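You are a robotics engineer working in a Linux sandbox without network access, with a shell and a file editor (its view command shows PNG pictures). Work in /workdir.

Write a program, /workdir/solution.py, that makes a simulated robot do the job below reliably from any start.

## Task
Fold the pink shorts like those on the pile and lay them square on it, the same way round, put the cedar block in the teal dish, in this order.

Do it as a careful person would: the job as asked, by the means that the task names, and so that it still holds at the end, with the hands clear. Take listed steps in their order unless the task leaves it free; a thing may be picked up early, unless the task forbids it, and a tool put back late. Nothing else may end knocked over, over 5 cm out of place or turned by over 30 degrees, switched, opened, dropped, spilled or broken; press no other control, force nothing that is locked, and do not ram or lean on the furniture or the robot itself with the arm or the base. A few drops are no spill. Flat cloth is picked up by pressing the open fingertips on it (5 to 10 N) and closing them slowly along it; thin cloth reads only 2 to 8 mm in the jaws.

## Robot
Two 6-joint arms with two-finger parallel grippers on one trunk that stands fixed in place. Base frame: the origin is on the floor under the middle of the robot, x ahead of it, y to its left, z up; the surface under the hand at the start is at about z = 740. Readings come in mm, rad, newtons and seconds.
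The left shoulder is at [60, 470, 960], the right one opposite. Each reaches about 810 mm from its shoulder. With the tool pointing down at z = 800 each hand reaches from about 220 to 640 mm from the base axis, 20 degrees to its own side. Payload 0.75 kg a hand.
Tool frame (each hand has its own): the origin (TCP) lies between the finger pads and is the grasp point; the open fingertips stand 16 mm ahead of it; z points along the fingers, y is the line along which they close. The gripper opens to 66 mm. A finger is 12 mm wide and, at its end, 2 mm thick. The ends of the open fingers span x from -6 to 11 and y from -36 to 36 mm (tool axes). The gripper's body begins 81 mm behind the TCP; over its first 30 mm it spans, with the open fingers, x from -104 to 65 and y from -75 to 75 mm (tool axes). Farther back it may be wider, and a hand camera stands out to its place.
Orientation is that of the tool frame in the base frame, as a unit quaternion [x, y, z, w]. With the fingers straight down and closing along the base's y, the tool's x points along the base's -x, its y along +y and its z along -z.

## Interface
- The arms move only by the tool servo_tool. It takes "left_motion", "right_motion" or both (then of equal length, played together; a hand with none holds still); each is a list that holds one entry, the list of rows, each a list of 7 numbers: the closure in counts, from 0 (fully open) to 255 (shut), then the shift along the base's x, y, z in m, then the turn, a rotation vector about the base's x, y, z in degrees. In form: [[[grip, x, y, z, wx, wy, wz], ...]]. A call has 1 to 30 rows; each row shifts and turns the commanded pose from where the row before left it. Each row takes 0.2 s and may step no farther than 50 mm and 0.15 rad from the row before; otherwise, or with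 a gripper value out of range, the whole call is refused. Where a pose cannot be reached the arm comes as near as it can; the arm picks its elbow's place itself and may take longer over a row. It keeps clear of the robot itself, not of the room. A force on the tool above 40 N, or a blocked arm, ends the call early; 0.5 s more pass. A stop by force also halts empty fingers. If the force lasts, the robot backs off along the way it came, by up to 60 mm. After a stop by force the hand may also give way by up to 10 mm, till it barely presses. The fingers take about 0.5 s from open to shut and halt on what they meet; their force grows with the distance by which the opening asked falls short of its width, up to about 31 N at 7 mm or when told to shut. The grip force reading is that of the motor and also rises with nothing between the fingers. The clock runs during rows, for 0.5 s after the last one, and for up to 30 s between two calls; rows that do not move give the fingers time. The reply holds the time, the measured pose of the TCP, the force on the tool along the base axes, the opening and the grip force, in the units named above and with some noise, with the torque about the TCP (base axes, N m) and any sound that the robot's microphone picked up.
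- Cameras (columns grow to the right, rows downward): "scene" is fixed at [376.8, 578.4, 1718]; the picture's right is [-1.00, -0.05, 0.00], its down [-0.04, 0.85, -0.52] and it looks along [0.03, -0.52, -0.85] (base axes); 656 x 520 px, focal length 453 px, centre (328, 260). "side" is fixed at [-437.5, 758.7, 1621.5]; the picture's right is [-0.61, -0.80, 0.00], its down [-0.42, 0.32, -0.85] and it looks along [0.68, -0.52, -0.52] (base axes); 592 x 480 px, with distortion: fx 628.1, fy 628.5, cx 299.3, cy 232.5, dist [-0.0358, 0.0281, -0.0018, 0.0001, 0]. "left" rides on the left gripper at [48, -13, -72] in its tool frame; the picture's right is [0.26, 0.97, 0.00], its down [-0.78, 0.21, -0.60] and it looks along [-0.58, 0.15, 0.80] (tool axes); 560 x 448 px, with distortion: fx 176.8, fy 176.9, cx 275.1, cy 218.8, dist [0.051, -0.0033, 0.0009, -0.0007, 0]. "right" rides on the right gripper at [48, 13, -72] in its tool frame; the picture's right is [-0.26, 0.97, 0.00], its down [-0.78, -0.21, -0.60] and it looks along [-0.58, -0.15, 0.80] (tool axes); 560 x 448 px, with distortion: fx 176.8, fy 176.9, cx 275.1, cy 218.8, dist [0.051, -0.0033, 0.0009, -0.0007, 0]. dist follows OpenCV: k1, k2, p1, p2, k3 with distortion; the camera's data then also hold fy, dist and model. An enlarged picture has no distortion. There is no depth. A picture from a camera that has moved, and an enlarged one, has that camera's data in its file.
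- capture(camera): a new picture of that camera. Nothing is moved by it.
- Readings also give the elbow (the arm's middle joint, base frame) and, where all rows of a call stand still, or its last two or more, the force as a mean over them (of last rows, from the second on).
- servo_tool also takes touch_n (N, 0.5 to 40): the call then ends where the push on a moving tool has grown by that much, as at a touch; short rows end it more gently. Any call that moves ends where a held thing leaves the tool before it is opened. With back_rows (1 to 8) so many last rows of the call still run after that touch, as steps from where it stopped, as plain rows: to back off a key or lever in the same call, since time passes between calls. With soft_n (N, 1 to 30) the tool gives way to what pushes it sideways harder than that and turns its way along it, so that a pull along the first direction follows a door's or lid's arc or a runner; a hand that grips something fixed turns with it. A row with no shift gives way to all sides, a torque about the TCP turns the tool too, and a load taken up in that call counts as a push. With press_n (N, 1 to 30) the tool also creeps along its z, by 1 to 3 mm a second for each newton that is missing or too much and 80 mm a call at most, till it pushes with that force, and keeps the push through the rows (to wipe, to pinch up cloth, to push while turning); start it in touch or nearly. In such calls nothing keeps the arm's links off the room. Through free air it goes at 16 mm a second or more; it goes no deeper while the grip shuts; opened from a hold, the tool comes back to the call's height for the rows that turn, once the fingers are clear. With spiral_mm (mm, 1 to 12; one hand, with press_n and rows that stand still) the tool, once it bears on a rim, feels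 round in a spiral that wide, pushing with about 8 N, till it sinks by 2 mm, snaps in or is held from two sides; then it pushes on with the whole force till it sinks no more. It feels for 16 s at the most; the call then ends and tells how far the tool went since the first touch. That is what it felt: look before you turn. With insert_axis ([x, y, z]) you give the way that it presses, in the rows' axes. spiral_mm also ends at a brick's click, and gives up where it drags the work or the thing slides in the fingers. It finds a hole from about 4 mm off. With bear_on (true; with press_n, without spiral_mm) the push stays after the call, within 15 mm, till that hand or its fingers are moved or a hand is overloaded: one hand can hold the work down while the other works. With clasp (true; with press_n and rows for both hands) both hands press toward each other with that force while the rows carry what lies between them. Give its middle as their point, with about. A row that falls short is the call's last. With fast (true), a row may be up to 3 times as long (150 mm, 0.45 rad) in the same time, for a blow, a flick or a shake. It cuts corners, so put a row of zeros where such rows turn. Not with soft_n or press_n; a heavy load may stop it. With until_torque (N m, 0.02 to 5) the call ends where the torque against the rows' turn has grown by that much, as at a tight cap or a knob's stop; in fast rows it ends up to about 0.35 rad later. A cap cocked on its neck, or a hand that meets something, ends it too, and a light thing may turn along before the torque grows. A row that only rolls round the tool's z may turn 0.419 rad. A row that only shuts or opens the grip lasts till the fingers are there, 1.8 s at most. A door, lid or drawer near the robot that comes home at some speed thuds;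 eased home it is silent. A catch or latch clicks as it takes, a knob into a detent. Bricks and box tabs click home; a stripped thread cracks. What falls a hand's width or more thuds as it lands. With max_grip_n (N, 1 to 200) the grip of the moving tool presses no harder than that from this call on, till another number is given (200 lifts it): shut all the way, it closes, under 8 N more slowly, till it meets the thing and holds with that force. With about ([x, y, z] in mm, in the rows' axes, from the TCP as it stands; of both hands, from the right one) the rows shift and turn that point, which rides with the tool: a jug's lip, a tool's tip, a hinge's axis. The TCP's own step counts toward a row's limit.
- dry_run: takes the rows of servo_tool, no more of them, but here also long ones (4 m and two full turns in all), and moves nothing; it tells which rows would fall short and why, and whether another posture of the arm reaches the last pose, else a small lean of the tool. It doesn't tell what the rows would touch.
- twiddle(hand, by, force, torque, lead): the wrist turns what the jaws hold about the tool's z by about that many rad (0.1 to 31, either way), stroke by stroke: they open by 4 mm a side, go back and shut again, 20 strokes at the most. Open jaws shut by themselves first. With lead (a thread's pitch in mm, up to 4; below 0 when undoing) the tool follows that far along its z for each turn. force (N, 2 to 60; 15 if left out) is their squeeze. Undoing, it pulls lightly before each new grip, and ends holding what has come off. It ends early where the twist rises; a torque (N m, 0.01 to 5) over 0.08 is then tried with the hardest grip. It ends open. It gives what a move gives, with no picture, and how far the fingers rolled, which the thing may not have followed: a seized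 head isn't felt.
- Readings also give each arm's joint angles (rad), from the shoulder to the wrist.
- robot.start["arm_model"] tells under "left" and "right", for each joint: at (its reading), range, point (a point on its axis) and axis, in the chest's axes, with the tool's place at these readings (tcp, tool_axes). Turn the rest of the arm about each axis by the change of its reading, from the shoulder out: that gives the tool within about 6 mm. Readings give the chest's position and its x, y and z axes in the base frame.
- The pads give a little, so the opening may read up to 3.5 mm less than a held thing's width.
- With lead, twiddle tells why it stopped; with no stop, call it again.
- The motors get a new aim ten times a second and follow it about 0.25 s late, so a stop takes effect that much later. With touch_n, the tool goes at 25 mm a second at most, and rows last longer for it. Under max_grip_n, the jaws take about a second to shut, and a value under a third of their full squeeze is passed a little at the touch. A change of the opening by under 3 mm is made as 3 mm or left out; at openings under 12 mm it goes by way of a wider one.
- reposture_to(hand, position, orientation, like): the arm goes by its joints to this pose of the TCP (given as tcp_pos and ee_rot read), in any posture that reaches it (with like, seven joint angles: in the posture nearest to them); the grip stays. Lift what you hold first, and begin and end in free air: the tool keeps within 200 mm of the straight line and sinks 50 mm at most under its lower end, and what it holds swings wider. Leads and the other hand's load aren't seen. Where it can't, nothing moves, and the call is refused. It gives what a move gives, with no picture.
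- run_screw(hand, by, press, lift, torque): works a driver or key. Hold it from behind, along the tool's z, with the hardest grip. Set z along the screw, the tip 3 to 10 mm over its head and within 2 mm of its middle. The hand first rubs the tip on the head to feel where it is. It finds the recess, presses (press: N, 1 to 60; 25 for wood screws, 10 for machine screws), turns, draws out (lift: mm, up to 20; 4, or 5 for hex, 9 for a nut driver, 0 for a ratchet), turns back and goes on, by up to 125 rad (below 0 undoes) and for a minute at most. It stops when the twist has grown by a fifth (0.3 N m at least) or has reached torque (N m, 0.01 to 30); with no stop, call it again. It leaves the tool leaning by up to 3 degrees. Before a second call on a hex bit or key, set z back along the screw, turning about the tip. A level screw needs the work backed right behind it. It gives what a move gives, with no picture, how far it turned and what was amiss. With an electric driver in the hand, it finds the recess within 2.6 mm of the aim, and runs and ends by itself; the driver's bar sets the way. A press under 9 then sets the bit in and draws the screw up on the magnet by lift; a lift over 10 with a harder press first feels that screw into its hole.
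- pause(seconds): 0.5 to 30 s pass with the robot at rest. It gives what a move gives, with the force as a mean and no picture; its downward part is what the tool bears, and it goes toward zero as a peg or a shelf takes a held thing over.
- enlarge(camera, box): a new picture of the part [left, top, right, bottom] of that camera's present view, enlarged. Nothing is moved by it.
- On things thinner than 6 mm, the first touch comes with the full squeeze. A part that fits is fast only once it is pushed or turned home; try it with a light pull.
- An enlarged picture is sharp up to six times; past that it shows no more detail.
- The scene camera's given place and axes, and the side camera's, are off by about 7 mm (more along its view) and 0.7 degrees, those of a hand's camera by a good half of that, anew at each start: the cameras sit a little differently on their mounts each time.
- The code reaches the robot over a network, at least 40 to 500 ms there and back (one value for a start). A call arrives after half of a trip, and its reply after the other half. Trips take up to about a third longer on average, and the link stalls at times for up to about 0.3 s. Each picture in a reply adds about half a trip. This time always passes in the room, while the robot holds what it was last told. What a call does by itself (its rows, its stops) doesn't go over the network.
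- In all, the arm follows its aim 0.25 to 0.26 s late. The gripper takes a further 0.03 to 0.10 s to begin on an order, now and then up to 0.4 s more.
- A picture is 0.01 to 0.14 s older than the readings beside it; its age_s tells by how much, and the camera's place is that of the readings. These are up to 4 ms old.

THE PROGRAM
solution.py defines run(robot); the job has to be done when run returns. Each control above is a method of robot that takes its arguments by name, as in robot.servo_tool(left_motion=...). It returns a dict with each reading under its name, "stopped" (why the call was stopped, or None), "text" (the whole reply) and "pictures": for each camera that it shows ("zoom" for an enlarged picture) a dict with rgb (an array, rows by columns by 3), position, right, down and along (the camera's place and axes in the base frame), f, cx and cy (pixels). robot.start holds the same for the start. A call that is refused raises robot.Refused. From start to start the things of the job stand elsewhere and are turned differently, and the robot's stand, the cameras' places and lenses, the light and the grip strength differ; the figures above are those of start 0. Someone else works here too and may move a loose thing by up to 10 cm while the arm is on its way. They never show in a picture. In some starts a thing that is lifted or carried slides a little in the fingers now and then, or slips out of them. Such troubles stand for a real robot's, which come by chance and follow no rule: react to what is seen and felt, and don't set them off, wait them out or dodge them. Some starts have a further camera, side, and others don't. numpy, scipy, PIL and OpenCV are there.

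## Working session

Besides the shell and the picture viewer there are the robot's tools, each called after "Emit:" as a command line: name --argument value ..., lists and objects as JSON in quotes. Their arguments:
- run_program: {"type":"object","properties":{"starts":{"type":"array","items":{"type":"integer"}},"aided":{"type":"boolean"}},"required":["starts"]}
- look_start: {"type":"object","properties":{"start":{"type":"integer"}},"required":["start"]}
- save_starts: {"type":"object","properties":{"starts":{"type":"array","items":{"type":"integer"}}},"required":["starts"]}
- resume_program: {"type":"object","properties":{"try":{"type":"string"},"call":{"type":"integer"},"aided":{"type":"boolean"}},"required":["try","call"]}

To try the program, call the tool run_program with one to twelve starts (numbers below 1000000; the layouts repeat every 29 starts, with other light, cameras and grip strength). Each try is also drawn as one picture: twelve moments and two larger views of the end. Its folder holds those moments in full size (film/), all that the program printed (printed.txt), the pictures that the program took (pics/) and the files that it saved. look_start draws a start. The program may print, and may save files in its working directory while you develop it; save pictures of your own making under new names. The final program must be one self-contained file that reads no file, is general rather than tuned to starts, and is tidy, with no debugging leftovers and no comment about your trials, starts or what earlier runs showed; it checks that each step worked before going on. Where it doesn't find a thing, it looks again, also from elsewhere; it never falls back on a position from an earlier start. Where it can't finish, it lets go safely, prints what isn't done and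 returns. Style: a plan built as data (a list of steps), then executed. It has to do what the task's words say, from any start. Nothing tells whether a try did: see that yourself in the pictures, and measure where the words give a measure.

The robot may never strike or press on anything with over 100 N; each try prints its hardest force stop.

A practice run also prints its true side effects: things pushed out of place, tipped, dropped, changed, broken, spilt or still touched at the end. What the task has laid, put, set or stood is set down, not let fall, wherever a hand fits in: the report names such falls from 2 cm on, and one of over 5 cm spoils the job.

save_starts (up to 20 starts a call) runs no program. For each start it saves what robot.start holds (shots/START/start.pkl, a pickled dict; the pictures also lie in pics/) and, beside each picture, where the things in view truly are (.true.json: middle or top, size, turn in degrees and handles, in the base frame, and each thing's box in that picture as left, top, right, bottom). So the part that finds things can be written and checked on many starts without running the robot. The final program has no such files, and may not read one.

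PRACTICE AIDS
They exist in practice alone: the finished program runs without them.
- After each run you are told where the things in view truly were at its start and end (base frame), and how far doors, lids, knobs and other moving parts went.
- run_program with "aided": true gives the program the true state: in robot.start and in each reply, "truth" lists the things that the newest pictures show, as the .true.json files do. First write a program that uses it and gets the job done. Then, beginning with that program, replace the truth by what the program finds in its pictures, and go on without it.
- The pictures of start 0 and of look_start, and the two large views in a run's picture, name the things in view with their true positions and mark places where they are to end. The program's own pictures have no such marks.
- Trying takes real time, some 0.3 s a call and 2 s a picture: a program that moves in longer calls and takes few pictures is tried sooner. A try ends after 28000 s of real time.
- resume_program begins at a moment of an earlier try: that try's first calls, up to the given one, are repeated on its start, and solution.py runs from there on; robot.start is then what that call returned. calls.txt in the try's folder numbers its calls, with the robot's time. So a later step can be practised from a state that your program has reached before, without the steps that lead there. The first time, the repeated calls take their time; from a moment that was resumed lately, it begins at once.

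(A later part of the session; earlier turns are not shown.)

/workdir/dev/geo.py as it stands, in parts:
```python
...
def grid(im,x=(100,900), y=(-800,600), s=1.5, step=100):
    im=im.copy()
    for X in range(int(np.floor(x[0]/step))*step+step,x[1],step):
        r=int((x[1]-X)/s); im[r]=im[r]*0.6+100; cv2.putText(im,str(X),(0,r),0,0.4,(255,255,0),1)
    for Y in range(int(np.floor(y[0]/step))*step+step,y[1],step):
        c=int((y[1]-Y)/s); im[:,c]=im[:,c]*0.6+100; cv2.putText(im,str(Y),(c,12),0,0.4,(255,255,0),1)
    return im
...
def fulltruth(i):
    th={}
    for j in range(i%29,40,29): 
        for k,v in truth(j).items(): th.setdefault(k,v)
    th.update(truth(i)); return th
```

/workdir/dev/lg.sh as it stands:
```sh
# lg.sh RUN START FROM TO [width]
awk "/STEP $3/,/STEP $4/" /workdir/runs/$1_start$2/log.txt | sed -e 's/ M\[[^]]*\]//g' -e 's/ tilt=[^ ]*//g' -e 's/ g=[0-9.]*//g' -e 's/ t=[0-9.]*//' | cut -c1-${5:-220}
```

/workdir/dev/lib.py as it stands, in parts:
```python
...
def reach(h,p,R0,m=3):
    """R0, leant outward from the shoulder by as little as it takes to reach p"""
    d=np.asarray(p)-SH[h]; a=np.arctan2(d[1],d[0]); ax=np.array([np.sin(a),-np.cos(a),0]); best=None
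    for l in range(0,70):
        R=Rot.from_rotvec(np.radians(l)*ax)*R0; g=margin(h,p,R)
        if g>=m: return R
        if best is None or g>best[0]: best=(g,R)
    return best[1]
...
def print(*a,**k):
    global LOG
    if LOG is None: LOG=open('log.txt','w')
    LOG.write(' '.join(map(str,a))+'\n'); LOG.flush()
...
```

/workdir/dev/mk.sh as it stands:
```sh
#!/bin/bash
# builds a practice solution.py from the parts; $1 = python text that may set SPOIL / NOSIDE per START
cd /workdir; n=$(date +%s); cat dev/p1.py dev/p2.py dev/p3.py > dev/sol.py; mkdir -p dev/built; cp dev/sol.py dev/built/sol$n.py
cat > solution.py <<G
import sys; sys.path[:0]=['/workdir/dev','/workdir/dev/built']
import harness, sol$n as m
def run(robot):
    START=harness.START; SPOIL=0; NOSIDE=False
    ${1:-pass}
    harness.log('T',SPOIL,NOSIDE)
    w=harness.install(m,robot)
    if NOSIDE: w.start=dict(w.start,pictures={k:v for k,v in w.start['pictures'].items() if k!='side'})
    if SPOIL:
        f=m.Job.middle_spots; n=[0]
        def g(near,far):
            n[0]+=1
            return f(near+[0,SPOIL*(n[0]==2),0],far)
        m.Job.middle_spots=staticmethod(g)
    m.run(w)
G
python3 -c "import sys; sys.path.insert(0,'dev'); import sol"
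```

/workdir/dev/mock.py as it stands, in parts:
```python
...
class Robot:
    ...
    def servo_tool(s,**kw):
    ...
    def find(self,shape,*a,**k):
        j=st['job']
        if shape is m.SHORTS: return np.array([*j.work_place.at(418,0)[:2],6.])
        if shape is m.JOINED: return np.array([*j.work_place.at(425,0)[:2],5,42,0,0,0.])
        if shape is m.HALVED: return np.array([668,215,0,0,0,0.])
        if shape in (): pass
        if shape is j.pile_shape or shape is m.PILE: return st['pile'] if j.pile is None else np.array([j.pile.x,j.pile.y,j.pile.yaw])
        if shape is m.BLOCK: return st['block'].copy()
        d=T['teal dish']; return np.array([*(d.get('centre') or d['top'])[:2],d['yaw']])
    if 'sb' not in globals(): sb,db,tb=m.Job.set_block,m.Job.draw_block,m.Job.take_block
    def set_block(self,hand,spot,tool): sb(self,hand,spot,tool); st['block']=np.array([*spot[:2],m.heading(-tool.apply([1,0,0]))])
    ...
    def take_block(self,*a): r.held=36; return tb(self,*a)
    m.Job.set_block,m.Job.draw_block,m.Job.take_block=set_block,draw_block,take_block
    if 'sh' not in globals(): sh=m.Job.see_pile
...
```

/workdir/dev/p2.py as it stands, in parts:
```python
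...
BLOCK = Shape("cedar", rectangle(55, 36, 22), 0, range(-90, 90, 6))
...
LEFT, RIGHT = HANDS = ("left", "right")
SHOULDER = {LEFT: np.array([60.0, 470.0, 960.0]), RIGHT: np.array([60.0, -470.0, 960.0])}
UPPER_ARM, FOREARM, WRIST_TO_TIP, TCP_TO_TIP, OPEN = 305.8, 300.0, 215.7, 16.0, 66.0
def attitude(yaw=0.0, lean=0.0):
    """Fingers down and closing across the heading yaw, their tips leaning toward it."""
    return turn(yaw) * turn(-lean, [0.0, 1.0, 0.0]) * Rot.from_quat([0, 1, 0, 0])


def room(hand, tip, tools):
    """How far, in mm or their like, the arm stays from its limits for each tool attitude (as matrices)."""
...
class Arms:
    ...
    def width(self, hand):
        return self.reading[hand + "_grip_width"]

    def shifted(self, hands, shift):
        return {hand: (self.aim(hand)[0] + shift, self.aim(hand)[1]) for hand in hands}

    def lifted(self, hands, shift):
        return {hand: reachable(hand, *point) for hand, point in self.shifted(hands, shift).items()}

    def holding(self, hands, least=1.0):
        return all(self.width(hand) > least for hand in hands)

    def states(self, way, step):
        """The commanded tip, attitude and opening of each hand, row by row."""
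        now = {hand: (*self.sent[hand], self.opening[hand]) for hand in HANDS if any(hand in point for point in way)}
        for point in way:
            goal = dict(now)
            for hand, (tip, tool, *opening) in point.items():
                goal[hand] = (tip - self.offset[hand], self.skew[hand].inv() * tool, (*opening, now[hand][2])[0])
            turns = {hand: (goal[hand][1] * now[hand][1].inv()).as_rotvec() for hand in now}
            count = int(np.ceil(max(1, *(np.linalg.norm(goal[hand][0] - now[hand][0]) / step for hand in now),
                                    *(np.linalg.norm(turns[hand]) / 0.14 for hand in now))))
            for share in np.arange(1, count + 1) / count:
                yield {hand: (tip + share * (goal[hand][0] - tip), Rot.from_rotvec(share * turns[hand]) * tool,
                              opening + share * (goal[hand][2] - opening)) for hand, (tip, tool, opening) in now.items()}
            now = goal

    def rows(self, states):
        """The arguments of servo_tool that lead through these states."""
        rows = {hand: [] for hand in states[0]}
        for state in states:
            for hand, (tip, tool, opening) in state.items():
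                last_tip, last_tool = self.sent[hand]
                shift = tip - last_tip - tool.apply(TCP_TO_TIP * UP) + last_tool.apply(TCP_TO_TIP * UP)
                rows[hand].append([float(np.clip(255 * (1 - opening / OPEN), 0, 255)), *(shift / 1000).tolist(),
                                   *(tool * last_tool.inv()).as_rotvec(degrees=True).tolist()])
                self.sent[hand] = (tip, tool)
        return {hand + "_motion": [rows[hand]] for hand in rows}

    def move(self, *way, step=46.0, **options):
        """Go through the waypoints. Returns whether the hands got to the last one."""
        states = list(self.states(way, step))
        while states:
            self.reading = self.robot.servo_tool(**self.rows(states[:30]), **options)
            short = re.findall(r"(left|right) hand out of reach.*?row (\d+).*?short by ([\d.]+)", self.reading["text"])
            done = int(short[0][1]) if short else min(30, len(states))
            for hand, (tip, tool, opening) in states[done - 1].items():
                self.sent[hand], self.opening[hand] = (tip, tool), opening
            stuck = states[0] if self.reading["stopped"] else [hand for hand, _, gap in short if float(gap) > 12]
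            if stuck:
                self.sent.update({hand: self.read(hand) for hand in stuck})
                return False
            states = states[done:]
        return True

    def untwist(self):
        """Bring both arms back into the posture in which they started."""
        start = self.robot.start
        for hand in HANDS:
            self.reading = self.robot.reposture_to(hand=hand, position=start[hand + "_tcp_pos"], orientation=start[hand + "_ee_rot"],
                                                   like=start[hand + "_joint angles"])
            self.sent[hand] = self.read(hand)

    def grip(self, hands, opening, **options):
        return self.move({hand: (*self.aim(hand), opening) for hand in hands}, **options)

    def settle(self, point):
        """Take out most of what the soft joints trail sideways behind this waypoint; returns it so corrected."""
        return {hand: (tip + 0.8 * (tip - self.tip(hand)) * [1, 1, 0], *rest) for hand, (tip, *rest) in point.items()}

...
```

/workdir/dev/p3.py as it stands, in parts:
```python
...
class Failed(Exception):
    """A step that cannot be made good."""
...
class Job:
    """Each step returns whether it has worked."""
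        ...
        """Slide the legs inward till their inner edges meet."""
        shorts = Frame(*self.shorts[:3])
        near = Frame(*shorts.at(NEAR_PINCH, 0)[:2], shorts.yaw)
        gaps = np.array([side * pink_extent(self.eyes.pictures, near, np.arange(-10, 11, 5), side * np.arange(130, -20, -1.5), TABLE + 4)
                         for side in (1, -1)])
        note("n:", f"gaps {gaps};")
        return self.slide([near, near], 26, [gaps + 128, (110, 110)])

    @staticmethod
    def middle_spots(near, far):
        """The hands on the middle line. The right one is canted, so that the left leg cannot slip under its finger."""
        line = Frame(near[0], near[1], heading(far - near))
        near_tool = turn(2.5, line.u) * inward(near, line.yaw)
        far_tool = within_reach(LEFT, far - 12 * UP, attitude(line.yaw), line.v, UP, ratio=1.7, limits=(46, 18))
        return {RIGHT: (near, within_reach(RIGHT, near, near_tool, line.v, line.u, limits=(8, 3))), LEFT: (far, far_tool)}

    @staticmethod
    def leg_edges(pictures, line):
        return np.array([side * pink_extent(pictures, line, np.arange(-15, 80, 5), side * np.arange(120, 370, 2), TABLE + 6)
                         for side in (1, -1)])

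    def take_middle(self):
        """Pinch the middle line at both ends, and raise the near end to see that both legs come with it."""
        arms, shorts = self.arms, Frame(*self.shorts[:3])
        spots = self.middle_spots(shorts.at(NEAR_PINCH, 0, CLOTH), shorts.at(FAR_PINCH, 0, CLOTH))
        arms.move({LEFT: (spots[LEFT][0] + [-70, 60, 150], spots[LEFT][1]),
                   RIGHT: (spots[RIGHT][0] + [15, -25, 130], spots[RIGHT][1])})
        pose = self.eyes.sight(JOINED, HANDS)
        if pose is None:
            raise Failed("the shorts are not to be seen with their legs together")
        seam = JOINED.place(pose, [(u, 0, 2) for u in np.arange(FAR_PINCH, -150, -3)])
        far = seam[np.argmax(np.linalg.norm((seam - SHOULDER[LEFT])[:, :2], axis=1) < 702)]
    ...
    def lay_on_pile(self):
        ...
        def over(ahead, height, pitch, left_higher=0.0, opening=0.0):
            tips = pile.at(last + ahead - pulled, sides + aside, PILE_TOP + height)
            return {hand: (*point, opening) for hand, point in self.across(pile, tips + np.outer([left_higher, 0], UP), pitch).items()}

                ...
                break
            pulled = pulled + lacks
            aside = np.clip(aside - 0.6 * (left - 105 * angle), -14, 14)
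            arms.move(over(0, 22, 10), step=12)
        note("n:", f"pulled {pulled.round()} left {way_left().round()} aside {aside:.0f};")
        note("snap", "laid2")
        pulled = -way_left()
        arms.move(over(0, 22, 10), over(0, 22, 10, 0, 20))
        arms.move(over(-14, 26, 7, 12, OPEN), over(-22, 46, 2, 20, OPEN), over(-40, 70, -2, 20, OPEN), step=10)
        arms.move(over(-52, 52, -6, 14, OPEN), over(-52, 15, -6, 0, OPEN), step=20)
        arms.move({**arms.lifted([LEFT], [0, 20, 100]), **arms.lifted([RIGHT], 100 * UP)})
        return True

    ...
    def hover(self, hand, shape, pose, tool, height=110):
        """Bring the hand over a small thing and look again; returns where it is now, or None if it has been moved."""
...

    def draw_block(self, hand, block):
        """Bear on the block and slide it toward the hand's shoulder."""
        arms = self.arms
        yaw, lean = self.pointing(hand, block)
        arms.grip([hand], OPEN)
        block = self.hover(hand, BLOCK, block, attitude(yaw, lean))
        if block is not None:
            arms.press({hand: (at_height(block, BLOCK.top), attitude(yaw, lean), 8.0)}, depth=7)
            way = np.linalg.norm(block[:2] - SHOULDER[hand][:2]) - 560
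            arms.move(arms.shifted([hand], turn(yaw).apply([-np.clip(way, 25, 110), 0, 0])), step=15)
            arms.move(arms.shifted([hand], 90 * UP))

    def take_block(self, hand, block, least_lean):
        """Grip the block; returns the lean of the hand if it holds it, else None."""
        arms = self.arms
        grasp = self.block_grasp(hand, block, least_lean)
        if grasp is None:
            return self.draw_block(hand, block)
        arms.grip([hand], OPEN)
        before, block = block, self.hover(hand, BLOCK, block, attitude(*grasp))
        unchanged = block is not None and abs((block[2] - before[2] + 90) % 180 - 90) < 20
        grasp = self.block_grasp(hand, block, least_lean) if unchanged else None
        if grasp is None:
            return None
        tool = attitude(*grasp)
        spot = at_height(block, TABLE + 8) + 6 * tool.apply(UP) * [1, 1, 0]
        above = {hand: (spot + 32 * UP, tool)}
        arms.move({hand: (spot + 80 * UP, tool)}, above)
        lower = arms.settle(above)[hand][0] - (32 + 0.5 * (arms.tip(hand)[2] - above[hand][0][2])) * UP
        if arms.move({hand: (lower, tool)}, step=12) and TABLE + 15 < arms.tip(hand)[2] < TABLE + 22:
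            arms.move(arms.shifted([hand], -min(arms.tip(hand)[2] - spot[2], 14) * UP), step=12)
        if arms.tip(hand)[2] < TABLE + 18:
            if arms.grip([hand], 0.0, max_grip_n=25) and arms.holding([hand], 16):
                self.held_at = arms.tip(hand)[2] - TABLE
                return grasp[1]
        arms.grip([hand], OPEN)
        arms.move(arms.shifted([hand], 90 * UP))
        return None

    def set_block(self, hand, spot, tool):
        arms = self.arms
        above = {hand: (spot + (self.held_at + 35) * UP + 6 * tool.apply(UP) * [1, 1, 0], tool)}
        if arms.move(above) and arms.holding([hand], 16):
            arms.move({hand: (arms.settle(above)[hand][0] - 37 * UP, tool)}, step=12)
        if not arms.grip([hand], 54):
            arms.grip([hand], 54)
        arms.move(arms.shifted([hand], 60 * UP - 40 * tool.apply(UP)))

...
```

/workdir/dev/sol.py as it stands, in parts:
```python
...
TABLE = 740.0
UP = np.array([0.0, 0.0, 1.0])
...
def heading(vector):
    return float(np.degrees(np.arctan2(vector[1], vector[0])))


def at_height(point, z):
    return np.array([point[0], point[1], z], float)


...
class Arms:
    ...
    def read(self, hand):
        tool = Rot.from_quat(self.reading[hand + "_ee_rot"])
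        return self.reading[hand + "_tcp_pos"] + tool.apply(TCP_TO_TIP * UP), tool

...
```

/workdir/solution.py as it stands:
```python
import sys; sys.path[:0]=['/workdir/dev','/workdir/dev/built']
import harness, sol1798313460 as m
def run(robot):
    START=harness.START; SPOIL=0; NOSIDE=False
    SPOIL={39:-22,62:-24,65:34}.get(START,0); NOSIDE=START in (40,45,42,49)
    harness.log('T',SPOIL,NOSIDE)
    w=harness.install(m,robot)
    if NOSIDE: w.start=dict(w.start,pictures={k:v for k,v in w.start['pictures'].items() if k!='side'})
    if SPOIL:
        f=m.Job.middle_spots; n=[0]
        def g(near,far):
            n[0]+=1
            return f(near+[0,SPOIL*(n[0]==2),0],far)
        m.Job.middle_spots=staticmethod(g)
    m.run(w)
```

```bash
cd /workdir && cat > dev/pin.py <<'E'
import sys,glob,re
for r in sys.argv[1:]:
  for d in sorted(glob.glob(f'/workdir/runs/{r}_start*'),key=lambda f:int(f.split('start')[1])):
    L=open(d+'/log.txt').read()
    if 'STEP take_middle' not in L: continue
    S=L.split('STEP take_middle')[1].split('STEP halve')[0].split('\n'); T=L.split('\n')[0]
    for i,l in enumerate(S):
        if 'SNAP pressed' in l:
            p=[x for x in S[:i] if ' r[' in x][-1]; p=p[p.index(' r['):]
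            sh=[x for x in S[i:] if ' r[' in x][:2]
            w=[re.findall(r'w=([\d.]+)',x) for x in sh]
            s=sh[0][sh[0].index(' r['):]
            ret=[x for x in S[i:] if 'retreat' in x][:1]
            f=[x for x in S[:i] if 'FIND JOINED' in x][-1]
            print(r,d.split('start')[1],T[2:8],re.sub(r' w=.* M',' M',p).split('!!')[0],'>',re.search(r'e\S+',s)[0],re.search(r'tilt=\S+',s)[0][5:],'w',w[0][-1],w[1][-1],ret and ret[0][12:])
E
python3 dev/pin.py 027 032 033
```

```text
027 3 {'lead  r[243,65,744] e[3,-1,14] F[-2,-3,15] M[-0.83,0.06,0.03] a[0.4,-0.7,-1.1] tilt=2.9  > e[4,2,13] 3.5 w 5.3 5.1 [32 34];
027 19 {'lead  r[299,20,747] e[2,1,17] F[-4,-8,21] M[-1.05,0.06,0.02] a[0.9,-0.9,-0.5] tilt=3.3  > e[6,4,16] 4.2 w 4.2 4.0 [36 28];
027 21 {'lead  r[248,51,746] e[3,-2,14] F[0,-3,19] M[-1.04,0.05,0.16] a[-0.9,-1.0,-0.6] tilt=1.5  > e[4,2,14] 2.8 w 3.9 3.9 [10 48];
027 21 {'lead  r[230,53,745] e[1,-3,13] F[-5,-13,19] M[-0.9,0.06,0.12] a[-0.9,-1.0,-0.1] tilt=1.5  > e[2,1,14] 2.4 w 4.4 4.4 [-6 50];
027 60 {'lead  r[247,38,748] e[1,-2,17] F[-6,-16,23] M[-1.17,-0.08,0.19] a[-1.1,-0.4,-1.1] tilt=1.4  > e[5,2,16] 2.6 w 4.4 4.4 [36 38];
027 71 {'lead  r[253,40,741] e[4,-2,13] F[-2,-6,19] M[-0.9,0.08,0.02] a[-0.4,-0.7,-1.1] tilt=2.1  > e[6,2,12] 3.4 w 3.5 3.5 [38 38];
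027 73 {'lead  r[298,24,740] e[3,-2,13] F[-6,-13,19] M[-0.93,0.34,-0.15] a[-0.8,-1.0,-0.8] tilt=1.6  > e[6,2,13] 2.3 w 4.0 4.0 [38 40];
027 80 {'lead  r[241,72,740] e[-4,-1,13] F[-4,-11,18] M[-0.92,0.13,0.02] a[-0.8,-0.5,-0.5] tilt=1.6  > e[0,2,12] 2.6 w 3.6 3.6 [30 30];
027 83 {'lead  r[246,30,737] e[0,-2,12] F[-6,-14,18] M[-0.7,0.08,-0.02] a[0.3,-0.2,-1.1] tilt=2.7  > e[2,1,11] 3.8 w 9.4 4.1 [32 46];
027 89 {'lead  r[241,38,748] e[2,-2,17] F[-6,-16,23] M[-1.16,0.01,0.2] a[-1.2,-0.3,-0.9] tilt=1.3  > e[5,2,17] 2.6 w 4.0 4.0 [26 48];
027 93 {'lead  r[294,51,740] e[3,-3,13] F[-3,-5,18] M[-0.85,0.26,-0.17] a[-0.6,-0.7,-0.6] tilt=1.8  > e[6,1,13] 2.7 w 4.0 3.9 [36 34];
027 96 {'lead  r[256,33,741] e[3,0,13] F[-2,-7,18] M[-1.04,0.28,0.05] a[0.6,-0.5,-1.1] tilt=3.0  > e[4,3,12] 3.8 w 5.3 4.6 [34 36];
027 99 {'lead  r[243,28,750] e[2,-2,18] F[-6,-16,23] M[-1.1,0.03,0.17] a[0.2,-0.1,-1.4] tilt=2.8  > e[4,3,16] 4.2 w 4.3 3.9 [24 34];
032 10 {'lead  r[291,4,745] e[3,-2,14] F[-6,-11,18] M[-0.93,0.05,-0.02] a[0.3,-0.9,-0.9] tilt=2.8  > e[6,1,13] 3.3 w 4.2 3.9 [-2 90];
032 21 {'lead  r[248,52,746] e[2,-2,14] F[-6,-14,20] M[-0.74,-0.01,0.13] a[-0.8,-0.9,-0.4] tilt=1.5  > e[3,2,14] 2.7 w 4.2 4.2 [56 72];
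032 36 {'lead  r[286,69,745] e[1,-2,14] F[-7,-16,18] M[-0.68,0.12,-0.03] a[0.5,-0.7,-0.3] tilt=3.1  > e[4,1,14] 4.1 w 3.9 3.5 [60 46];
032 83 {'lead  r[246,32,737] e[0,-1,12] F[-6,-13,17] M[-0.76,0.1,-0.01] a[0.4,-0.1,-1.0] tilt=2.8  > e[2,3,11] 3.8 w 4.7 4.1 [54 72];
032 93 {'lead  r[296,51,740] e[2,-1,13] F[-6,-10,18] M[-0.78,0.26,-0.15] a[-0.6,-0.7,-0.5] tilt=1.8  > e[5,1,13] 2.4 w 4.2 4.2 [64 72];
032 96 {'lead  r[256,29,741] e[1,-2,13] F[-3,-8,17] M[-1.07,0.16,0.06] a[0.2,-0.4,-0.9] tilt=2.6  > e[4,1,13] 3.6 w 7.6 7.4 [60 70];
032 101 {'lead  r[258,30,742] e[1,-3,11] F[-6,-14,17] M[-0.89,0.15,0.06] a[-1.3,-0.5,-0.8] tilt=1.1  > e[4,0,10] 1.9 w 9.2 4.0 [54 74];
032 104 {'lead  r[294,19,744] e[4,-5,13] F[-6,-14,20] M[-1.0,0.12,-0.06] a[-1.0,-0.9,-0.6] tilt=1.4  > e[6,1,13] 2.4 w 4.2 4.2 [54 58];
032 107 {'lead  r[262,41,738] e[3,-2,13] F[-4,-13,19] M[-0.92,0.17,0.0] a[-0.3,-1.0,-0.8] tilt=2.0  > e[5,2,12] 3.0 w 5.4 4.9 [60 72];
032 111 {'lead  r[300,50,746] e[0,0,16] F[-5,-10,20] M[-1.06,0.3,0.0] a[0.6,-0.6,-0.3] tilt=3.1  > e[4,3,15] 3.9 w 5.0 5.0 [40 66];
032 114 {'lead  r[248,39,746] e[4,-3,15] F[-7,-15,20] M[-0.79,-0.17,0.06] a[0.4,-0.5,-1.5] tilt=2.9  > e[5,2,14] 4.1 w 3.6 3.4 [58 46];
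032 117 {'lead  r[242,17,753] e[4,-1,21] F[-6,-16,27] M[-1.3,-0.03,0.25] a[0.6,-0.4,-1.8] tilt=3.2  > e[5,5,21] 4.6 w 7.6 6.4 [48 38];
033 11 0 Fals  r[255,43,742] e[0,-2,14] F[-4,-12,17] M[-0.93,0.12,0.07] a[0.5,-0.3,-0.8] tilt=2.9  > e[2,1,13] 3.8 w 6.6 6.4 [56 68];
033 16 0 Fals  r[251,47,741] e[3,-5,13] F[-5,-17,19] M[-1.05,0.16,0.09] a[-1.3,-0.4,-0.9] tilt=1.1  > e[5,0,13] 2.3 w 4.3 4.3 [44 74];
033 29 0 Fals  r[240,63,749] e[6,-1,17] F[-5,-15,24] M[-1.25,0.01,0.21] a[-0.2,-0.8,-1.2] tilt=2.4  > e[7,6,17] 4.1 w 4.3 4.3 [62 58];
033 34 0 Fals  r[241,69,743] e[3,-2,13] F[-5,-14,18] M[-0.92,0.09,0.14] a[-0.6,-0.6,-1.0] tilt=3.4  > e[4,2,12] 4.8 w 4.1 4.1 [62 68];
033 38 0 Fals  r[258,30,741] e[3,0,15] F[-2,-4,16] M[-1.01,0.12,0.07] a[0.5,-0.6,-1.1] tilt=2.9  > e[5,3,14] 3.7 w 12.8 8.1 [70 84];
033 39 -22 Fa  r[307,14,745] e[3,-1,15] F[-5,-12,20] M[-0.97,0.19,-0.03] a[0.7,-0.6,-0.6] tilt=3.1  > e[8,0,13] 3.3 w 3.4 3.4 [ 8 90];
033 40 0 True  r[250,46,741] e[1,-2,13] F[-5,-13,17] M[-0.9,0.2,0.12] a[0.2,-0.3,-0.9] tilt=2.6  > e[3,2,12] 3.8 w 8.4 4.1 [58 74];
033 42 0 True  r[268,45,741] e[3,-2,13] F[-5,-13,19] M[-0.77,0.08,0.01] a[-0.1,-0.9,-0.8] tilt=2.4  > e[6,2,13] 3.1 w 8.5 5.6 [50 74];
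033 45 0 True  r[249,45,741] e[3,-6,13] F[-2,-8,15] M[-0.83,0.14,0.11] a[-1.3,-0.7,-0.5] tilt=1.2  > e[3,-3,13] 1.9 w 3.8 3.8 [60 78];
033 49 0 True  r[257,42,737] e[2,-2,13] F[-5,-13,18] M[-0.97,0.12,0.01] a[-0.4,-0.6,-0.9] tilt=2.0  > e[4,1,12] 3.1 w 3.1 3.1 [-44  86];
033 49 0 True  r[229,73,735] e[2,-1,13] F[-5,-14,18] M[-0.9,0.23,0.07] a[-0.3,-0.8,-0.8] tilt=2.1  > e[3,3,13] 3.2 w 3.4 3.3 [38  2];
033 62 -24 Fa  r[286,41,743] e[3,-2,15] F[-2,-5,17] M[-0.87,-0.1,0.04] a[0.5,-0.7,-0.8] tilt=3.0  > e[6,0,14] 4.0 w 3.8 3.8 [ 0 96];
033 62 -24 Fa  r[270,38,744] e[3,-2,16] F[0,-3,18] M[-1.0,-0.03,0.07] a[0.6,-0.7,-1.3] tilt=3.1  > e[4,1,15] 3.9 w 4.1 4.1 [72 50];
033 65 34 Fal  r[313,76,745] e[4,-1,13] F[-7,-16,20] M[-0.87,0.35,-0.08] a[-0.9,-0.8,0.2] tilt=3.2  > e[7,2,13] 4.3 w 2.9 2.9 [84 26];
033 65 34 Fal  r[263,30,744] e[4,-1,13] F[-6,-15,21] M[-0.72,0.0,0.05] a[-0.7,-0.9,-0.4] tilt=1.8  > e[6,3,13] 2.7 w 2.5 2.5 [72 56];
```

```bash
cd /workdir/dev && ls | tr '\n' ' '; python3 - <<'E'
import geo,numpy as np
for i in range(29):
    T=geo.fulltruth(i); b=T.get('cedar block'); d=T.get('teal dish')
    s=f'{i}: '
    if b: c=np.array(b['centre'][:2]); v=c-[60,-470]; s+=f"B{c.round().astype(int)} d={np.linalg.norm(v):.0f} rel={(b['yaw']-np.degrees(np.arctan2(v[1],v[0]))+90)%180-90:.0f}"
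    if d: c=np.array((d.get('centre') or d['top'])[:2]); s+=f" D{c.round().astype(int)} d={np.linalg.norm(c-[60,470]):.0f}"
    print(s,end=' | ' if i%2==0 else '\n')
E
grep -h "draw_block.*out of reach" ../runs/033_start16/log.txt | sed 's/.*!!//' | head -4
```

```text
__pycache__ built cal.py cal28.pkl cal3.pkl cal40.pkl cal7.pkl calrun.py e1.py edge.py exp008.py exp012.py exp013.py fitj.py fitv.py foldgeo.py geo.py halve.pkl halve2.py halvefit.py harness.py hfit.py hs.py hv.py iron.py le.py leg.pkl leg2.py legtest.py lg.sh lib.py lm.py m0.png m1.png m2.png m3.png mk.sh mock.py mont.py mv.py p1.py p1_026.py p2.py p2_021.py p2_023.py p2_025.py p2_026.py p2_032.py p3.py p3_019.py p3_021.py p3_023.py p3_025.py p3_026.py p3_032.py pin.py post.pkl post.py ps.py pv.py refit.pkl refit.py refsum.py refv.py res.py s2.sh s3.sh slit.py sol.py sol026.py stat.py sum.py t1.py t2.py t3.py t4.py tab.py v.png v1.png vis.py 0: B[ 622 -364] d=572 rel=73 D[558 427] d=500 | 1: B[ 546 -484] d=486 rel=46 D[602 303] d=567
2: B[ 604 -350] d=557 rel=-73 D[456 394] d=403 | 3: B[ 638 -433] d=579 rel=60 D[612 424] d=554
4: B[ 651 -271] d=624 rel=-76 D[627 440] d=568 | 5: B[ 659 -393] d=604 rel=72 D[521 498] d=462
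6: B[ 620 -338] d=575 rel=49 D[611 401] d=555 | 7: B[ 646 -395] d=591 rel=39 D[451 439] d=392
8: B[ 614 -477] d=554 rel=46 D[555 341] d=512 | 9: B[ 594 -419] d=536 rel=52 D[430 363] d=385
10: B[ 615 -551] d=561 rel=-31 D[531 336] d=490 | 11: B[ 639 -344] d=593 rel=-67 D[526 395] d=472
12: B[ 605 -389] d=551 rel=83 D[604 335] d=561 | 13: B[ 713 -258] d=687 rel=0 D[604 438] d=545
14: B[ 637 -381] d=584 rel=72 D[447 380] d=397 | 15: B[ 716 -347] d=667 rel=46 D[614 294] d=581
16: B[ 719 -362] d=668 rel=74 D[621 379] d=568 | 17: B[ 753 -406] d=696 rel=-24 D[595 275] d=569
18: B[ 638 -454] d=578 rel=-41 D[405 386] d=355 | 19: B[ 721 -427] d=662 rel=7 D[585 321] d=546
20: B[ 567 -467] d=507 rel=65 D[473 408] d=418 | 21: B[ 719 -252] d=694 rel=64 D[638 364] d=588
22: B[ 702 -274] d=671 rel=-55 D[619 453] d=559 | 23: B[ 629 -427] d=571 rel=-14 D[586 275] d=561
24: B[ 634 -488] d=574 rel=-39 D[551 437] d=492 | 25: B[ 612 -456] d=552 rel=19 D[645 327] d=602
26: B[ 635 -452] d=575 rel=52 D[624 378] d=571 | 27: B[ 661 -428] d=602 rel=-56 D[617 384] d=564
28: B[ 655 -400] d=599 rel=-7 D[550 409] d=494 |  right hand out of reach, approached as far as the arm can: row 8 (row 8: the arm can't take that pose from this posture; short by 13.0 mm and 0.0 rad)
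 right hand out of reach, approached as far as the arm can: row 8 (row 8: the arm can't take that pose from this posture; short by 12.0 mm and 0.0 rad)
 right hand out of reach, approached as far as the arm can: row 8 (row 8: the arm can't take that pose from this posture; short by 12.0 mm and 0.0 rad)
 right hand out of reach, approached as far as the arm can: row 1 (row 1: the arm can't take that pose from this posture; short by 23.0 mm and 0.0 rad)
```

```bash
cd /workdir && for d in runs/0{27,32,33}_start*; do echo -n "$(basename $d): "; grep "FIND BLOCK" $d/log.txt | awk '{print $3}' | head -4 | tr '\n' ' '; echo; done | grep "\[" | awk '{print $1,$2,$3}' | paste - - | cut -c1-200
```

```text
027_start19: [723.3,-433.6,10.6] [724.5,-433.6,9.1]	027_start3: [629.9,-429.9,66.6] [630.8,-430.7,63.7]
027_start60: [600.6,-346.6,-62.8] [599.8,-346.0,-62.3]	027_start71: [708.6,-260.7,19.2] [707.2,-259.9,17.8]
027_start73: [714.9,-351.1,57.9] [715.9,-349.0,56.6]	027_start80: [693.4,-277.9,-38.4] [693.9,-277.5,-38.2]
027_start83: [606.9,-462.0,19.9] [604.2,-460.5,21.4]	027_start89: [600.8,-352.2,-60.5] [600.5,-352.1,-61.0]
027_start93: [615.6,-341.1,62.2] [616.5,-338.8,62.1]	027_start96: [594.4,-417.7,57.4] [591.1,-428.3,58.3]
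027_start99: [595.3,-389.7,-91.1] [596.6,-390.9,-90.5]	032_start101: [633.1,-381.7,83.3] [632.5,-381.7,80.2]
032_start104: [747.7,-405.8,-18.7] [748.3,-407.3,-19.7]	032_start107: [564.8,-470.1,65.8] [554.9,-474.9,65.6]
032_start111: [632.4,-490.7,-41.7] [633.2,-490.1,-43.0]	032_start114: [657.9,-366.0,-43.6] [658.4,-367.3,-45.3]
032_start117: [552.7,-476.4,38.9] [557.7,-491.1,40.2]	032_start21: [708.7,-246.5,10.6] [723.4,-251.3,84.6]
032_start36: [640.6,-391.2,45.1] [639.5,-392.3,46.8]	032_start83: [606.1,-462.5,20.7] [604.4,-460.4,21.4]
032_start93: [615.8,-341.4,62.3] [615.8,-340.3,62.1]	032_start96: [594.1,-418.2,54.8] [593.5,-424.7,57.6]
033_start11: [640.3,-341.4,-56.8] [640.0,-340.8,-53.9]	033_start16: [716.4,-362.3,81.6] [716.2,-361.2,83.8]
033_start38: [591.3,-420.2,57.4] [597.3,-425.3,57.4]	033_start40: [632.4,-345.4,-58.4] [637.2,-340.6,-55.0]
033_start42: [707.6,-257.3,15.5] [708.1,-256.1,16.9]	033_start45: [716.4,-363.2,84.2] [718.5,-360.6,82.8]
033_start62: [647.3,-275.2,-56.9] [645.8,-274.8,-56.7]	033_start65: [650.9,-396.6,48.2] [651.5,-394.6,46.5]
```

```bash
cd /workdir && bash dev/lg.sh 033 16 deliver_block END 170 | head -32; echo; bash dev/lg.sh 033 45 deliver_block END 150 | grep -v "look_for\|hover" | head -24
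```

```text
STEP deliver_block W=1298
158 deliver_block:997 l[338,419,1030] e[-2,-1,10] F[-2,-1,0] w=66.0 a[-0.7,0.2,-0.2] 
159 look_for:912 r[463,-405,1020] e[-7,-5,0] F[-10,-2,-4] w=66.0 a[-0.9,0.8,0.2] 
 FIND BLOCK [716.4,-362.3,81.6] err[-2.6,-0.3,-1.4] 0.68 1.0 r[0.5,-0.3,0.5,0.1,1.6,1.0]off[1,-2,-3]
163 draw_block:948 r[465,-404,1021] e[-5,-4,1] F[-10,-2,-4] w=66.0 a[-0.9,0.6,0.2] 
164 hover:936 r[682,-368,843] e[-7,-1,-7] F[-17,-3,2] w=66.0 a[-0.9,1.0,-0.2] 
 FIND BLOCK [716.2,-361.2,83.8] err[-2.8,0.8,0.8] 0.67 1.0 r[0.0,-0.2,-0.0,0.5,-0.0,2.8]off[1,-3,-1]
168 press:425 r[712,-364,772] e[-4,-3,-7] F[-17,-3,4] w=8.2 a[-0.9,0.9,-0.5] 
169 press:429 r[716,-361,757] e[-4,-2,-3] F[-4,-1,4] w=8.2 a[-0.7,0.4,-0.7] 
170 press:434 r[715,-360,751] e[-4,-1,-2] F[-5,-1,4] w=8.2 a[-0.7,0.4,-0.7] 
171 press:434 r[717,-361,747] e[-3,-1,1] F[5,1,4] w=8.2 a[-0.5,0.0,-0.8] 
172 press:434 r[717,-360,746] e[-3,-1,7] F[-22,-4,14] w=8.2 a[-0.5,-0.1,-0.7] 
173 draw_block:953 r[622,-376,747] e[7,0,7] F[16,4,2] w=8.2 a[-0.4,-1.6,-0.4] 
174 draw_block:954 r[610,-378,813] e[-6,-2,-16] F[-2,0,-7] w=8.2 a[-0.9,1.7,-0.8] 
175 deliver_block:997 l[338,420,1030] e[-2,0,10] F[0,0,0] w=66.0 a[-0.6,0.2,-0.2] 
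176 look_for:912 r[518,-363,946] e[-2,-1,-14] F[0,1,-6] w=8.2 a[-1.4,1.3,0.2] 
 FIND BLOCK [774.7,-305.3,-93.2] err[-3.3,2.7,-2.2] 0.73 1.0 r[0.0,0.0,0.0,0.0,0.0,0.0]off[1,-3,-4]
180 draw_block:948 r[518,-363,948] e[-2,-1,-12] F[5,2,-4] w=65.5 a[-1.3,1.5,0.1] 
181 hover:936 r[727,-313,843] e[-6,2,-7] F[-15,-4,2] w=65.5 a[-0.6,0.9,-0.3] 
 FIND BLOCK [775.3,-304.5,-89.6] err[-2.7,3.5,1.4] 0.59 1.0 r[-0.1,-0.4,-0.1,1.0,-1.4,3.6]off[2,-5,-1]
185 press:425 r[768,-305,775] e[-7,0,-6] F[-21,-5,5] w=8.6 a[-0.8,0.8,-0.4] 
186 press:429 r[782,-302,771] e[1,3,9] F[-15,-4,11] w=8.6 a[-0.5,-1.3,-0.4] 
187 draw_block:953 r[681,-329,750] e[7,0,-12] F[13,6,-8] w=8.4 a[-0.3,1.3,-0.2] !! right hand out of reach, approached as far as the arm can: row 8 (row 8: the arm can't 
188 draw_block:954 r[679,-330,834] e[-2,-1,-7] F[3,1,-6] w=8.6 a[-0.3,0.3,0.0] 
189 deliver_block:997 l[338,420,1030] e[-2,0,10] F[-1,0,0] w=66.0 a[-0.6,0.2,-0.2] 
190 look_for:912 r[521,-303,958] e[1,3,-2] F[-2,-1,-6] w=8.6 a[-1.5,-0.0,0.3] 
 FIND BLOCK [778.5,-306.1,-90.4] err[-2.5,0.9,0.6] 0.72 1.0 r[0.1,-0.0,0.1,-0.2,0.5,0.1]off[0,-3,-4]
194 draw_block:948 r[522,-302,962] e[2,3,2] F[7,3,-2] w=65.5 a[-1.4,-0.1,-0.1] 
195 hover:936 r[735,-314,856] e[-2,2,6] F[-17,-4,2] w=65.5 a[-0.4,0.0,-0.4] 
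 FIND BLOCK [778.8,-304.5,-89.2] err[-2.2,2.5,1.8] 0.61 1.0 r[-0.1,-0.4,-0.1,1.1,-1.2,3.8]off[2,-5,0]
199 press:425 r[775,-301,786] e[-3,4,4] F[-19,-6,5] w=7.4 a[-0.6,-0.1,-0.6] 
200 press:429 r[780,-302,772] e[-2,5,9] F[-19,-5,6] w=7.4 a[-0.2,-0.7,-0.2] 

STEP deliver_block W=1279
134 deliver_block:997 l[339,420,1035] e[-1,0,15] F[0,0,0] w=65.8 a[-0.5,0.2,-0.0] 
 FIND BLOCK [716.4,-363.2,84.2] err[-2.6,-1.2,1.2] 0.67 0.97 r[0.6,-0.5,0.5,0.5,1.8,1.3]off[0,1,3]
138 draw_block:948 r[471,-400,1027] e[1,0,7] F[-10,-1,-4] w=66.1 a[-0.8,0.5,0.4] 
 FIND BLOCK [718.5,-360.6,82.8] err[-0.5,1.4,-0.2] 0.79 1.0 r[0.1,0.0,0.0,-1.5,0.7,1.7]off[-2,0,3]
142 press:425 r[714,-361,776] e[-5,0,-3] F[-11,-2,3] w=18.3 a[-1.0,0.6,-0.0] 
143 press:429 r[718,-360,759] e[-4,0,-1] F[-8,0,4] w=8.1 a[-0.8,0.3,-0.1] 
144 press:434 r[718,-360,752] e[-4,0,-1] F[-14,-3,4] w=8.1 a[-0.8,0.3,-0.1] 
145 press:434 r[718,-360,746] e[-5,0,0] F[-16,-3,9] w=8.1 a[-0.8,0.5,-0.1] 
146 press:434 r[719,-360,746] e[-3,0,7] F[-27,-6,14] w=8.1 a[-0.8,-0.0,-0.1] 
147 draw_block:953 r[621,-376,747] e[5,1,8] F[18,3,0] w=8.1 a[-0.3,-1.4,-0.3] 
148 draw_block:954 r[607,-378,816] e[-9,-1,-13] F[-1,0,-7] w=8.1 a[-1.0,1.3,-0.2] 
149 deliver_block:997 l[339,420,1036] e[-1,0,16] F[0,0,0] w=65.8 a[-0.5,0.2,-0.0] 
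 FIND BLOCK [656.2,-437.5,85.3] err[-2.8,-1.5,0.3] 0.77 0.97 r[0.3,-0.2,0.3,0.8,1.5,0.4]off[0,1,2]
153 take_block:962 r[518,-367,951] e[-2,-4,-9] F[7,2,-2] w=66.1 a[-1.4,1.2,0.0] 
 FIND BLOCK [656.4,-437.9,81.6] err[-2.6,-1.9,-3.4] 0.86 0.89 r[0.3,0.1,-0.0,-0.3,1.7,2.7]off[-1,1,4]
157 take_block:971 r[658,-438,785] e[1,-2,5] F[3,-1,3] w=66.1 a[0.5,-0.3,0.0] 
158 take_block:973 r[655,-435,751] e[-1,-1,5] F[2,-1,4] w=66.1 a[0.6,-0.3,-0.0] 
159 take_block:976 r[654,-435,747] e[-3,0,1] F[-15,2,3] w=35.1 a[0.7,0.1,-0.2] 
160 deliver_block:1006 r[648,-434,778] e[-8,0,-17] F[4,-1,-7] w=35.1 a[0.7,1.9,0.0] 
161 deliver_block:1011 r[583,-251,784] e[-6,-1,-11] F[15,6,-5] w=35.1 a[-0.9,0.6,0.1] 
162 set_block:986 r[408,1,783] e[-3,-1,2] F[-11,-12,2] w=35.1 a[0.0,-0.3,0.1] 
163 set_block:987 r[409,2,750] e[-3,-2,6] F[-10,-10,8] w=35.1 a[0.4,-0.3,0.2] 
164 set_block:988 r[409,1,745] e[-3,-3,0] F[-11,-12,3] w=53.9 a[-0.1,-0.0,-0.0] 
```

```bash
cd /workdir/dev && cp p2.py p2_033.py && cp p3.py p3_033.py && python3 - <<'E'
import re
s=open('p2.py').read()
a=s.index('    def states(self, way, step):'); b=s.index('    def rows(self, states):')
s=s[:a]+'''    def states(self, way, step):
        """The commanded tip, attitude and opening of each hand, row by row."""
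        now = {hand: (*self.sent[hand], self.opening[hand]) for hand in HANDS if any(hand in point for point in way)}
        for point in way:
            goal = {**now, **{hand: (*point[hand], now[hand][2])[:3] for hand in point}}
            turns = {hand: (goal[hand][1] * now[hand][1].inv()).as_rotvec() for hand in now}
            count = int(np.ceil(max(1, *(np.linalg.norm(goal[hand][0] - now[hand][0]) / step for hand in now),
                                    *(np.linalg.norm(turns[hand]) / 0.14 for hand in now))))
            for share in np.arange(1, count + 1) / count:
                yield {hand: (tip + share * (goal[hand][0] - tip), Rot.from_rotvec(share * turns[hand]) * tool,
                              opening + share * (goal[hand][2] - opening)) for hand, (tip, tool, opening) in now.items()}
            now = goal

'''+s[b:]
a=s.index('    def move(self, *way'); b=s.index('    def untwist(self):')
s=s[:a]+'''    def move(self, *way, step=46.0, **options):
        """Go through the waypoints. Returns whether the hands got to the last one."""
        way = [{hand: (tip - self.offset[hand], self.skew[hand].inv() * tool, *opening)
                for hand, (tip, tool, *opening) in point.items()} for point in way]
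        missed = 0.0
        while way and missed < 20:
            states = list(self.states(way, step))
            self.reading = self.robot.servo_tool(**self.rows(states[:30]), **options)
            short = re.findall(r"(left|right) hand out of reach.*?row (\\d+).*?short by ([\\d.]+) mm and ([\\d.]+)", self.reading["text"])
            done = int(short[0][1]) if short else min(30, len(states))
            for hand, (tip, tool, opening) in states[done - 1].items():
                self.sent[hand], self.opening[hand] = (tip, tool), opening
            if self.reading["stopped"]:
                self.sent.update({hand: self.read(hand) for hand in states[0]})
                return False
            for hand, _, gap, angle in short:       # the command stays where the arm could get to
                (tip, tool), (read_tip, read_tool) = self.sent[hand], self.read(hand)
                share = min(1.0, float(gap) / (np.linalg.norm(read_tip - tip) + 1e-6))
                self.sent[hand] = (tip + share * (read_tip - tip), read_tool if float(angle) else tool)
                missed += float(gap) + 100 * float(angle)
            way = states[done:]
        return missed < 20

'''+s[b:]
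open('p2.py','w').write(s)

s=open('p3.py').read()
old=s[s.index('        arms.move(over(-14, 26, 7, 12, OPEN)'):s.index('        arms.move({**arms.lifted([LEFT], [0, 20, 100])')]
new='''        back = np.clip((300 - min(arms.tip(hand)[0] for hand in HANDS)) / 3, 0, 16)     # keeps the hands off the trunk
        arms.move(over(-14, 26, 7, 12, OPEN), over(-22, 46, 2, 20, OPEN), over(-40, 70, -2 - back / 2, 20, OPEN), step=10)
        arms.move(over(-52, 52 + back / 2, -6 - back, 14, OPEN), over(-52, 15 + back / 2, -6 - back, 0, OPEN), step=20)
'''
s=s.replace(old,new)
a=s.index('    @staticmethod\n    def block_grasp'); b=s.index('    @staticmethod\n    def pointing')
s=s[:a]+'''    @staticmethod
    def block_grasp(hand, block, least_lean):
        """The yaw and lean with which this hand best closes on the block: across its width, else along its length."""
        turns = np.concatenate([np.arange(-32, 33, 8), 90 + np.arange(-6, 7, 6)])
        turns, leans = (grid.ravel() for grid in np.meshgrid(np.append(turns, turns + 180), np.arange(least_lean, 52, 3.0)))
        yaws = (block[2] + turns + 180) % 360 - 180
        tools = np.array([attitude(yaw, lean).as_matrix() for yaw, lean in zip(yaws, leans)])
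        space = np.min([room(hand, at_height(block, z), tools) for z in (TABLE + 8, TABLE + 70)], axis=0)
        askew, lengthwise = np.abs((turns + 45) % 90 - 45), np.abs(turns % 180 - 90) < 45
        cost = leans + 1.5 * askew + 40 * lengthwise + 3 * np.maximum(0, 8 - space)
        cost[(space < -13) | (np.abs(yaws - heading(block[:2] - SHOULDER[hand][:2])) > 110)] = np.inf
        if np.isinf(cost.min()):
            raise Failed("the block is out of reach")
        return yaws[cost.argmin()], leans[cost.argmin()]

'''+s[b:]
a=s.index('    def draw_block(self'); b=s.index('    def set_block(self')
s=s[:a]+'''    def take_block(self, hand, block, least_lean):
        """Grip the block; returns the lean of the hand if it holds it, else None."""
        arms = self.arms
        arms.grip([hand], OPEN)
        grasp = self.block_grasp(hand, block, least_lean)
        block = self.hover(hand, BLOCK, block, attitude(*grasp))
        if block is None:
            return None
        yaw, lean = self.block_grasp(hand, block, least_lean)
        if abs(yaw - grasp[0]) > 30 and self.hover(hand, BLOCK, block, attitude(yaw, lean)) is None:
            return None
        tool = attitude(yaw, lean)
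        spot = at_height(block, TABLE + 8) + 6 * tool.apply(UP) * [1, 1, 0]
        above = {hand: (spot + 32 * UP, tool)}
        arms.move({hand: (spot + 80 * UP, tool)}, above)
        lower = arms.settle(above)[hand][0] - (32 + 0.5 * (arms.tip(hand)[2] - above[hand][0][2])) * UP
        if arms.move({hand: (lower, tool)}, step=12) and TABLE + 15 < arms.tip(hand)[2] < TABLE + 22:
            arms.move(arms.shifted([hand], -min(arms.tip(hand)[2] - spot[2], 14) * UP), step=12)
        if arms.tip(hand)[2] < TABLE + 18:
            if arms.grip([hand], 0.0, max_grip_n=25) and arms.holding([hand], 16):
                self.held_at = arms.tip(hand)[2] - TABLE
                return lean
        arms.grip([hand], OPEN)
        arms.move(arms.shifted([hand], 90 * UP))
        return None

'''+s[b:]
s=s.replace('''        if not arms.grip([hand], 54):
            arms.grip([hand], 54)
''','''        opening = min(OPEN, max(54, arms.width(hand) + 16))
        if not arms.grip([hand], opening):
            arms.grip([hand], opening)
''')
open('p3.py','w').write(s)
s=open('mock.py').read()
s=s.replace("sb,db,tb=m.Job.set_block,m.Job.draw_block,m.Job.take_block","sb,tb=m.Job.set_block,m.Job.take_block")
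s=re.sub(r"    def draw_block.*\n","",s).replace("m.Job.set_block,m.Job.draw_block,m.Job.take_block=set_block,draw_block,take_block","m.Job.set_block,m.Job.take_block=set_block,take_block")
s=s.replace("return np.array([668,215,0,0,0,0.])","return np.array([668,215,0,0,0,0,0.])")
open('mock.py','w').write(s)
E
bash mk.sh; python3 - <<'E'
import sys; sys.path.insert(0,'/workdir/dev')
import geo,numpy as np,sol as m,time
rng=np.random.default_rng(0); n=f=L=0
for i in range(29):
    b=geo.fulltruth(i).get('cedar block'); c=np.array([*b['centre'][:2],b['yaw']])
    y,l=m.Job.block_grasp('right',c,15.); t=(y-c[2]+90)%180-90
    fails=0
    for k in range(12):
        a=k*np.pi/6; d=c+[90*np.cos(a),90*np.sin(a),rng.uniform(-20,20)]
        try: m.Job.block_grasp('right',d,15.)
        except m.Failed: fails+=1
    print(i,f'yaw {y:.0f} lean {l:.0f} turn {t:.0f} room {m.room("right",m.at_height(c,748),m.attitude(y,l).as_matrix()):.0f} fails {fails}',end=' | ' if i%2==0 else '\n')
t=time.time(); print(m.Job.block_grasp('right',np.array([778,-305,-90.]),15.),time.time()-t)
E
```

```text
0 yaw 84 lean 15 turn 0 room 27 fails 0 | 1 yaw 44 lean 15 turn 0 room 105 fails 0
2 yaw -61 lean 15 turn 0 room 41 fails 0 | 3 yaw 64 lean 15 turn 0 room 31 fails 0
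4 yaw 33 lean 15 turn -90 room 15 fails 0 | 5 yaw 71 lean 21 turn -8 room 11 fails 0
6 yaw 62 lean 15 turn 0 room 45 fails 0 | 7 yaw 46 lean 15 turn 0 room 37 fails 0
8 yaw 45 lean 15 turn 0 room 68 fails 0 | 9 yaw 57 lean 15 turn 0 room 81 fails 0
10 yaw -39 lean 15 turn 0 room 71 fails 0 | 11 yaw -55 lean 15 turn 0 room 12 fails 0
12 yaw 91 lean 15 turn 0 room 38 fails 0 | 13 yaw 18 lean 33 turn 0 room 15 fails 4
14 yaw 81 lean 15 turn 0 room 16 fails 0 | 15 yaw 57 lean 45 turn 0 room 9 fails 3
16 yaw -7 lean 27 turn -90 room 10 fails 3 | 17 yaw -19 lean 39 turn 0 room 8 fails 4
18 yaw -39 lean 15 turn 0 room 48 fails 0 | 19 yaw 11 lean 24 turn 0 room 9 fails 1
20 yaw 65 lean 15 turn 0 room 99 fails 0 | 21 yaw -8 lean 39 turn -90 room 8 fails 4
22 yaw -22 lean 39 turn 16 room 11 fails 3 | 23 yaw -10 lean 15 turn 0 room 68 fails 0
24 yaw -41 lean 15 turn 0 room 53 fails 0 | 25 yaw 20 lean 15 turn 0 room 85 fails 0
26 yaw 54 lean 15 turn 0 room 42 fails 0 | 27 yaw -52 lean 15 turn 0 room 12 fails 0
28 yaw 0 lean 15 turn 0 room 41 fails 0 | (np.float64(6.0), np.float64(51.0)) 0.011624574661254883
```

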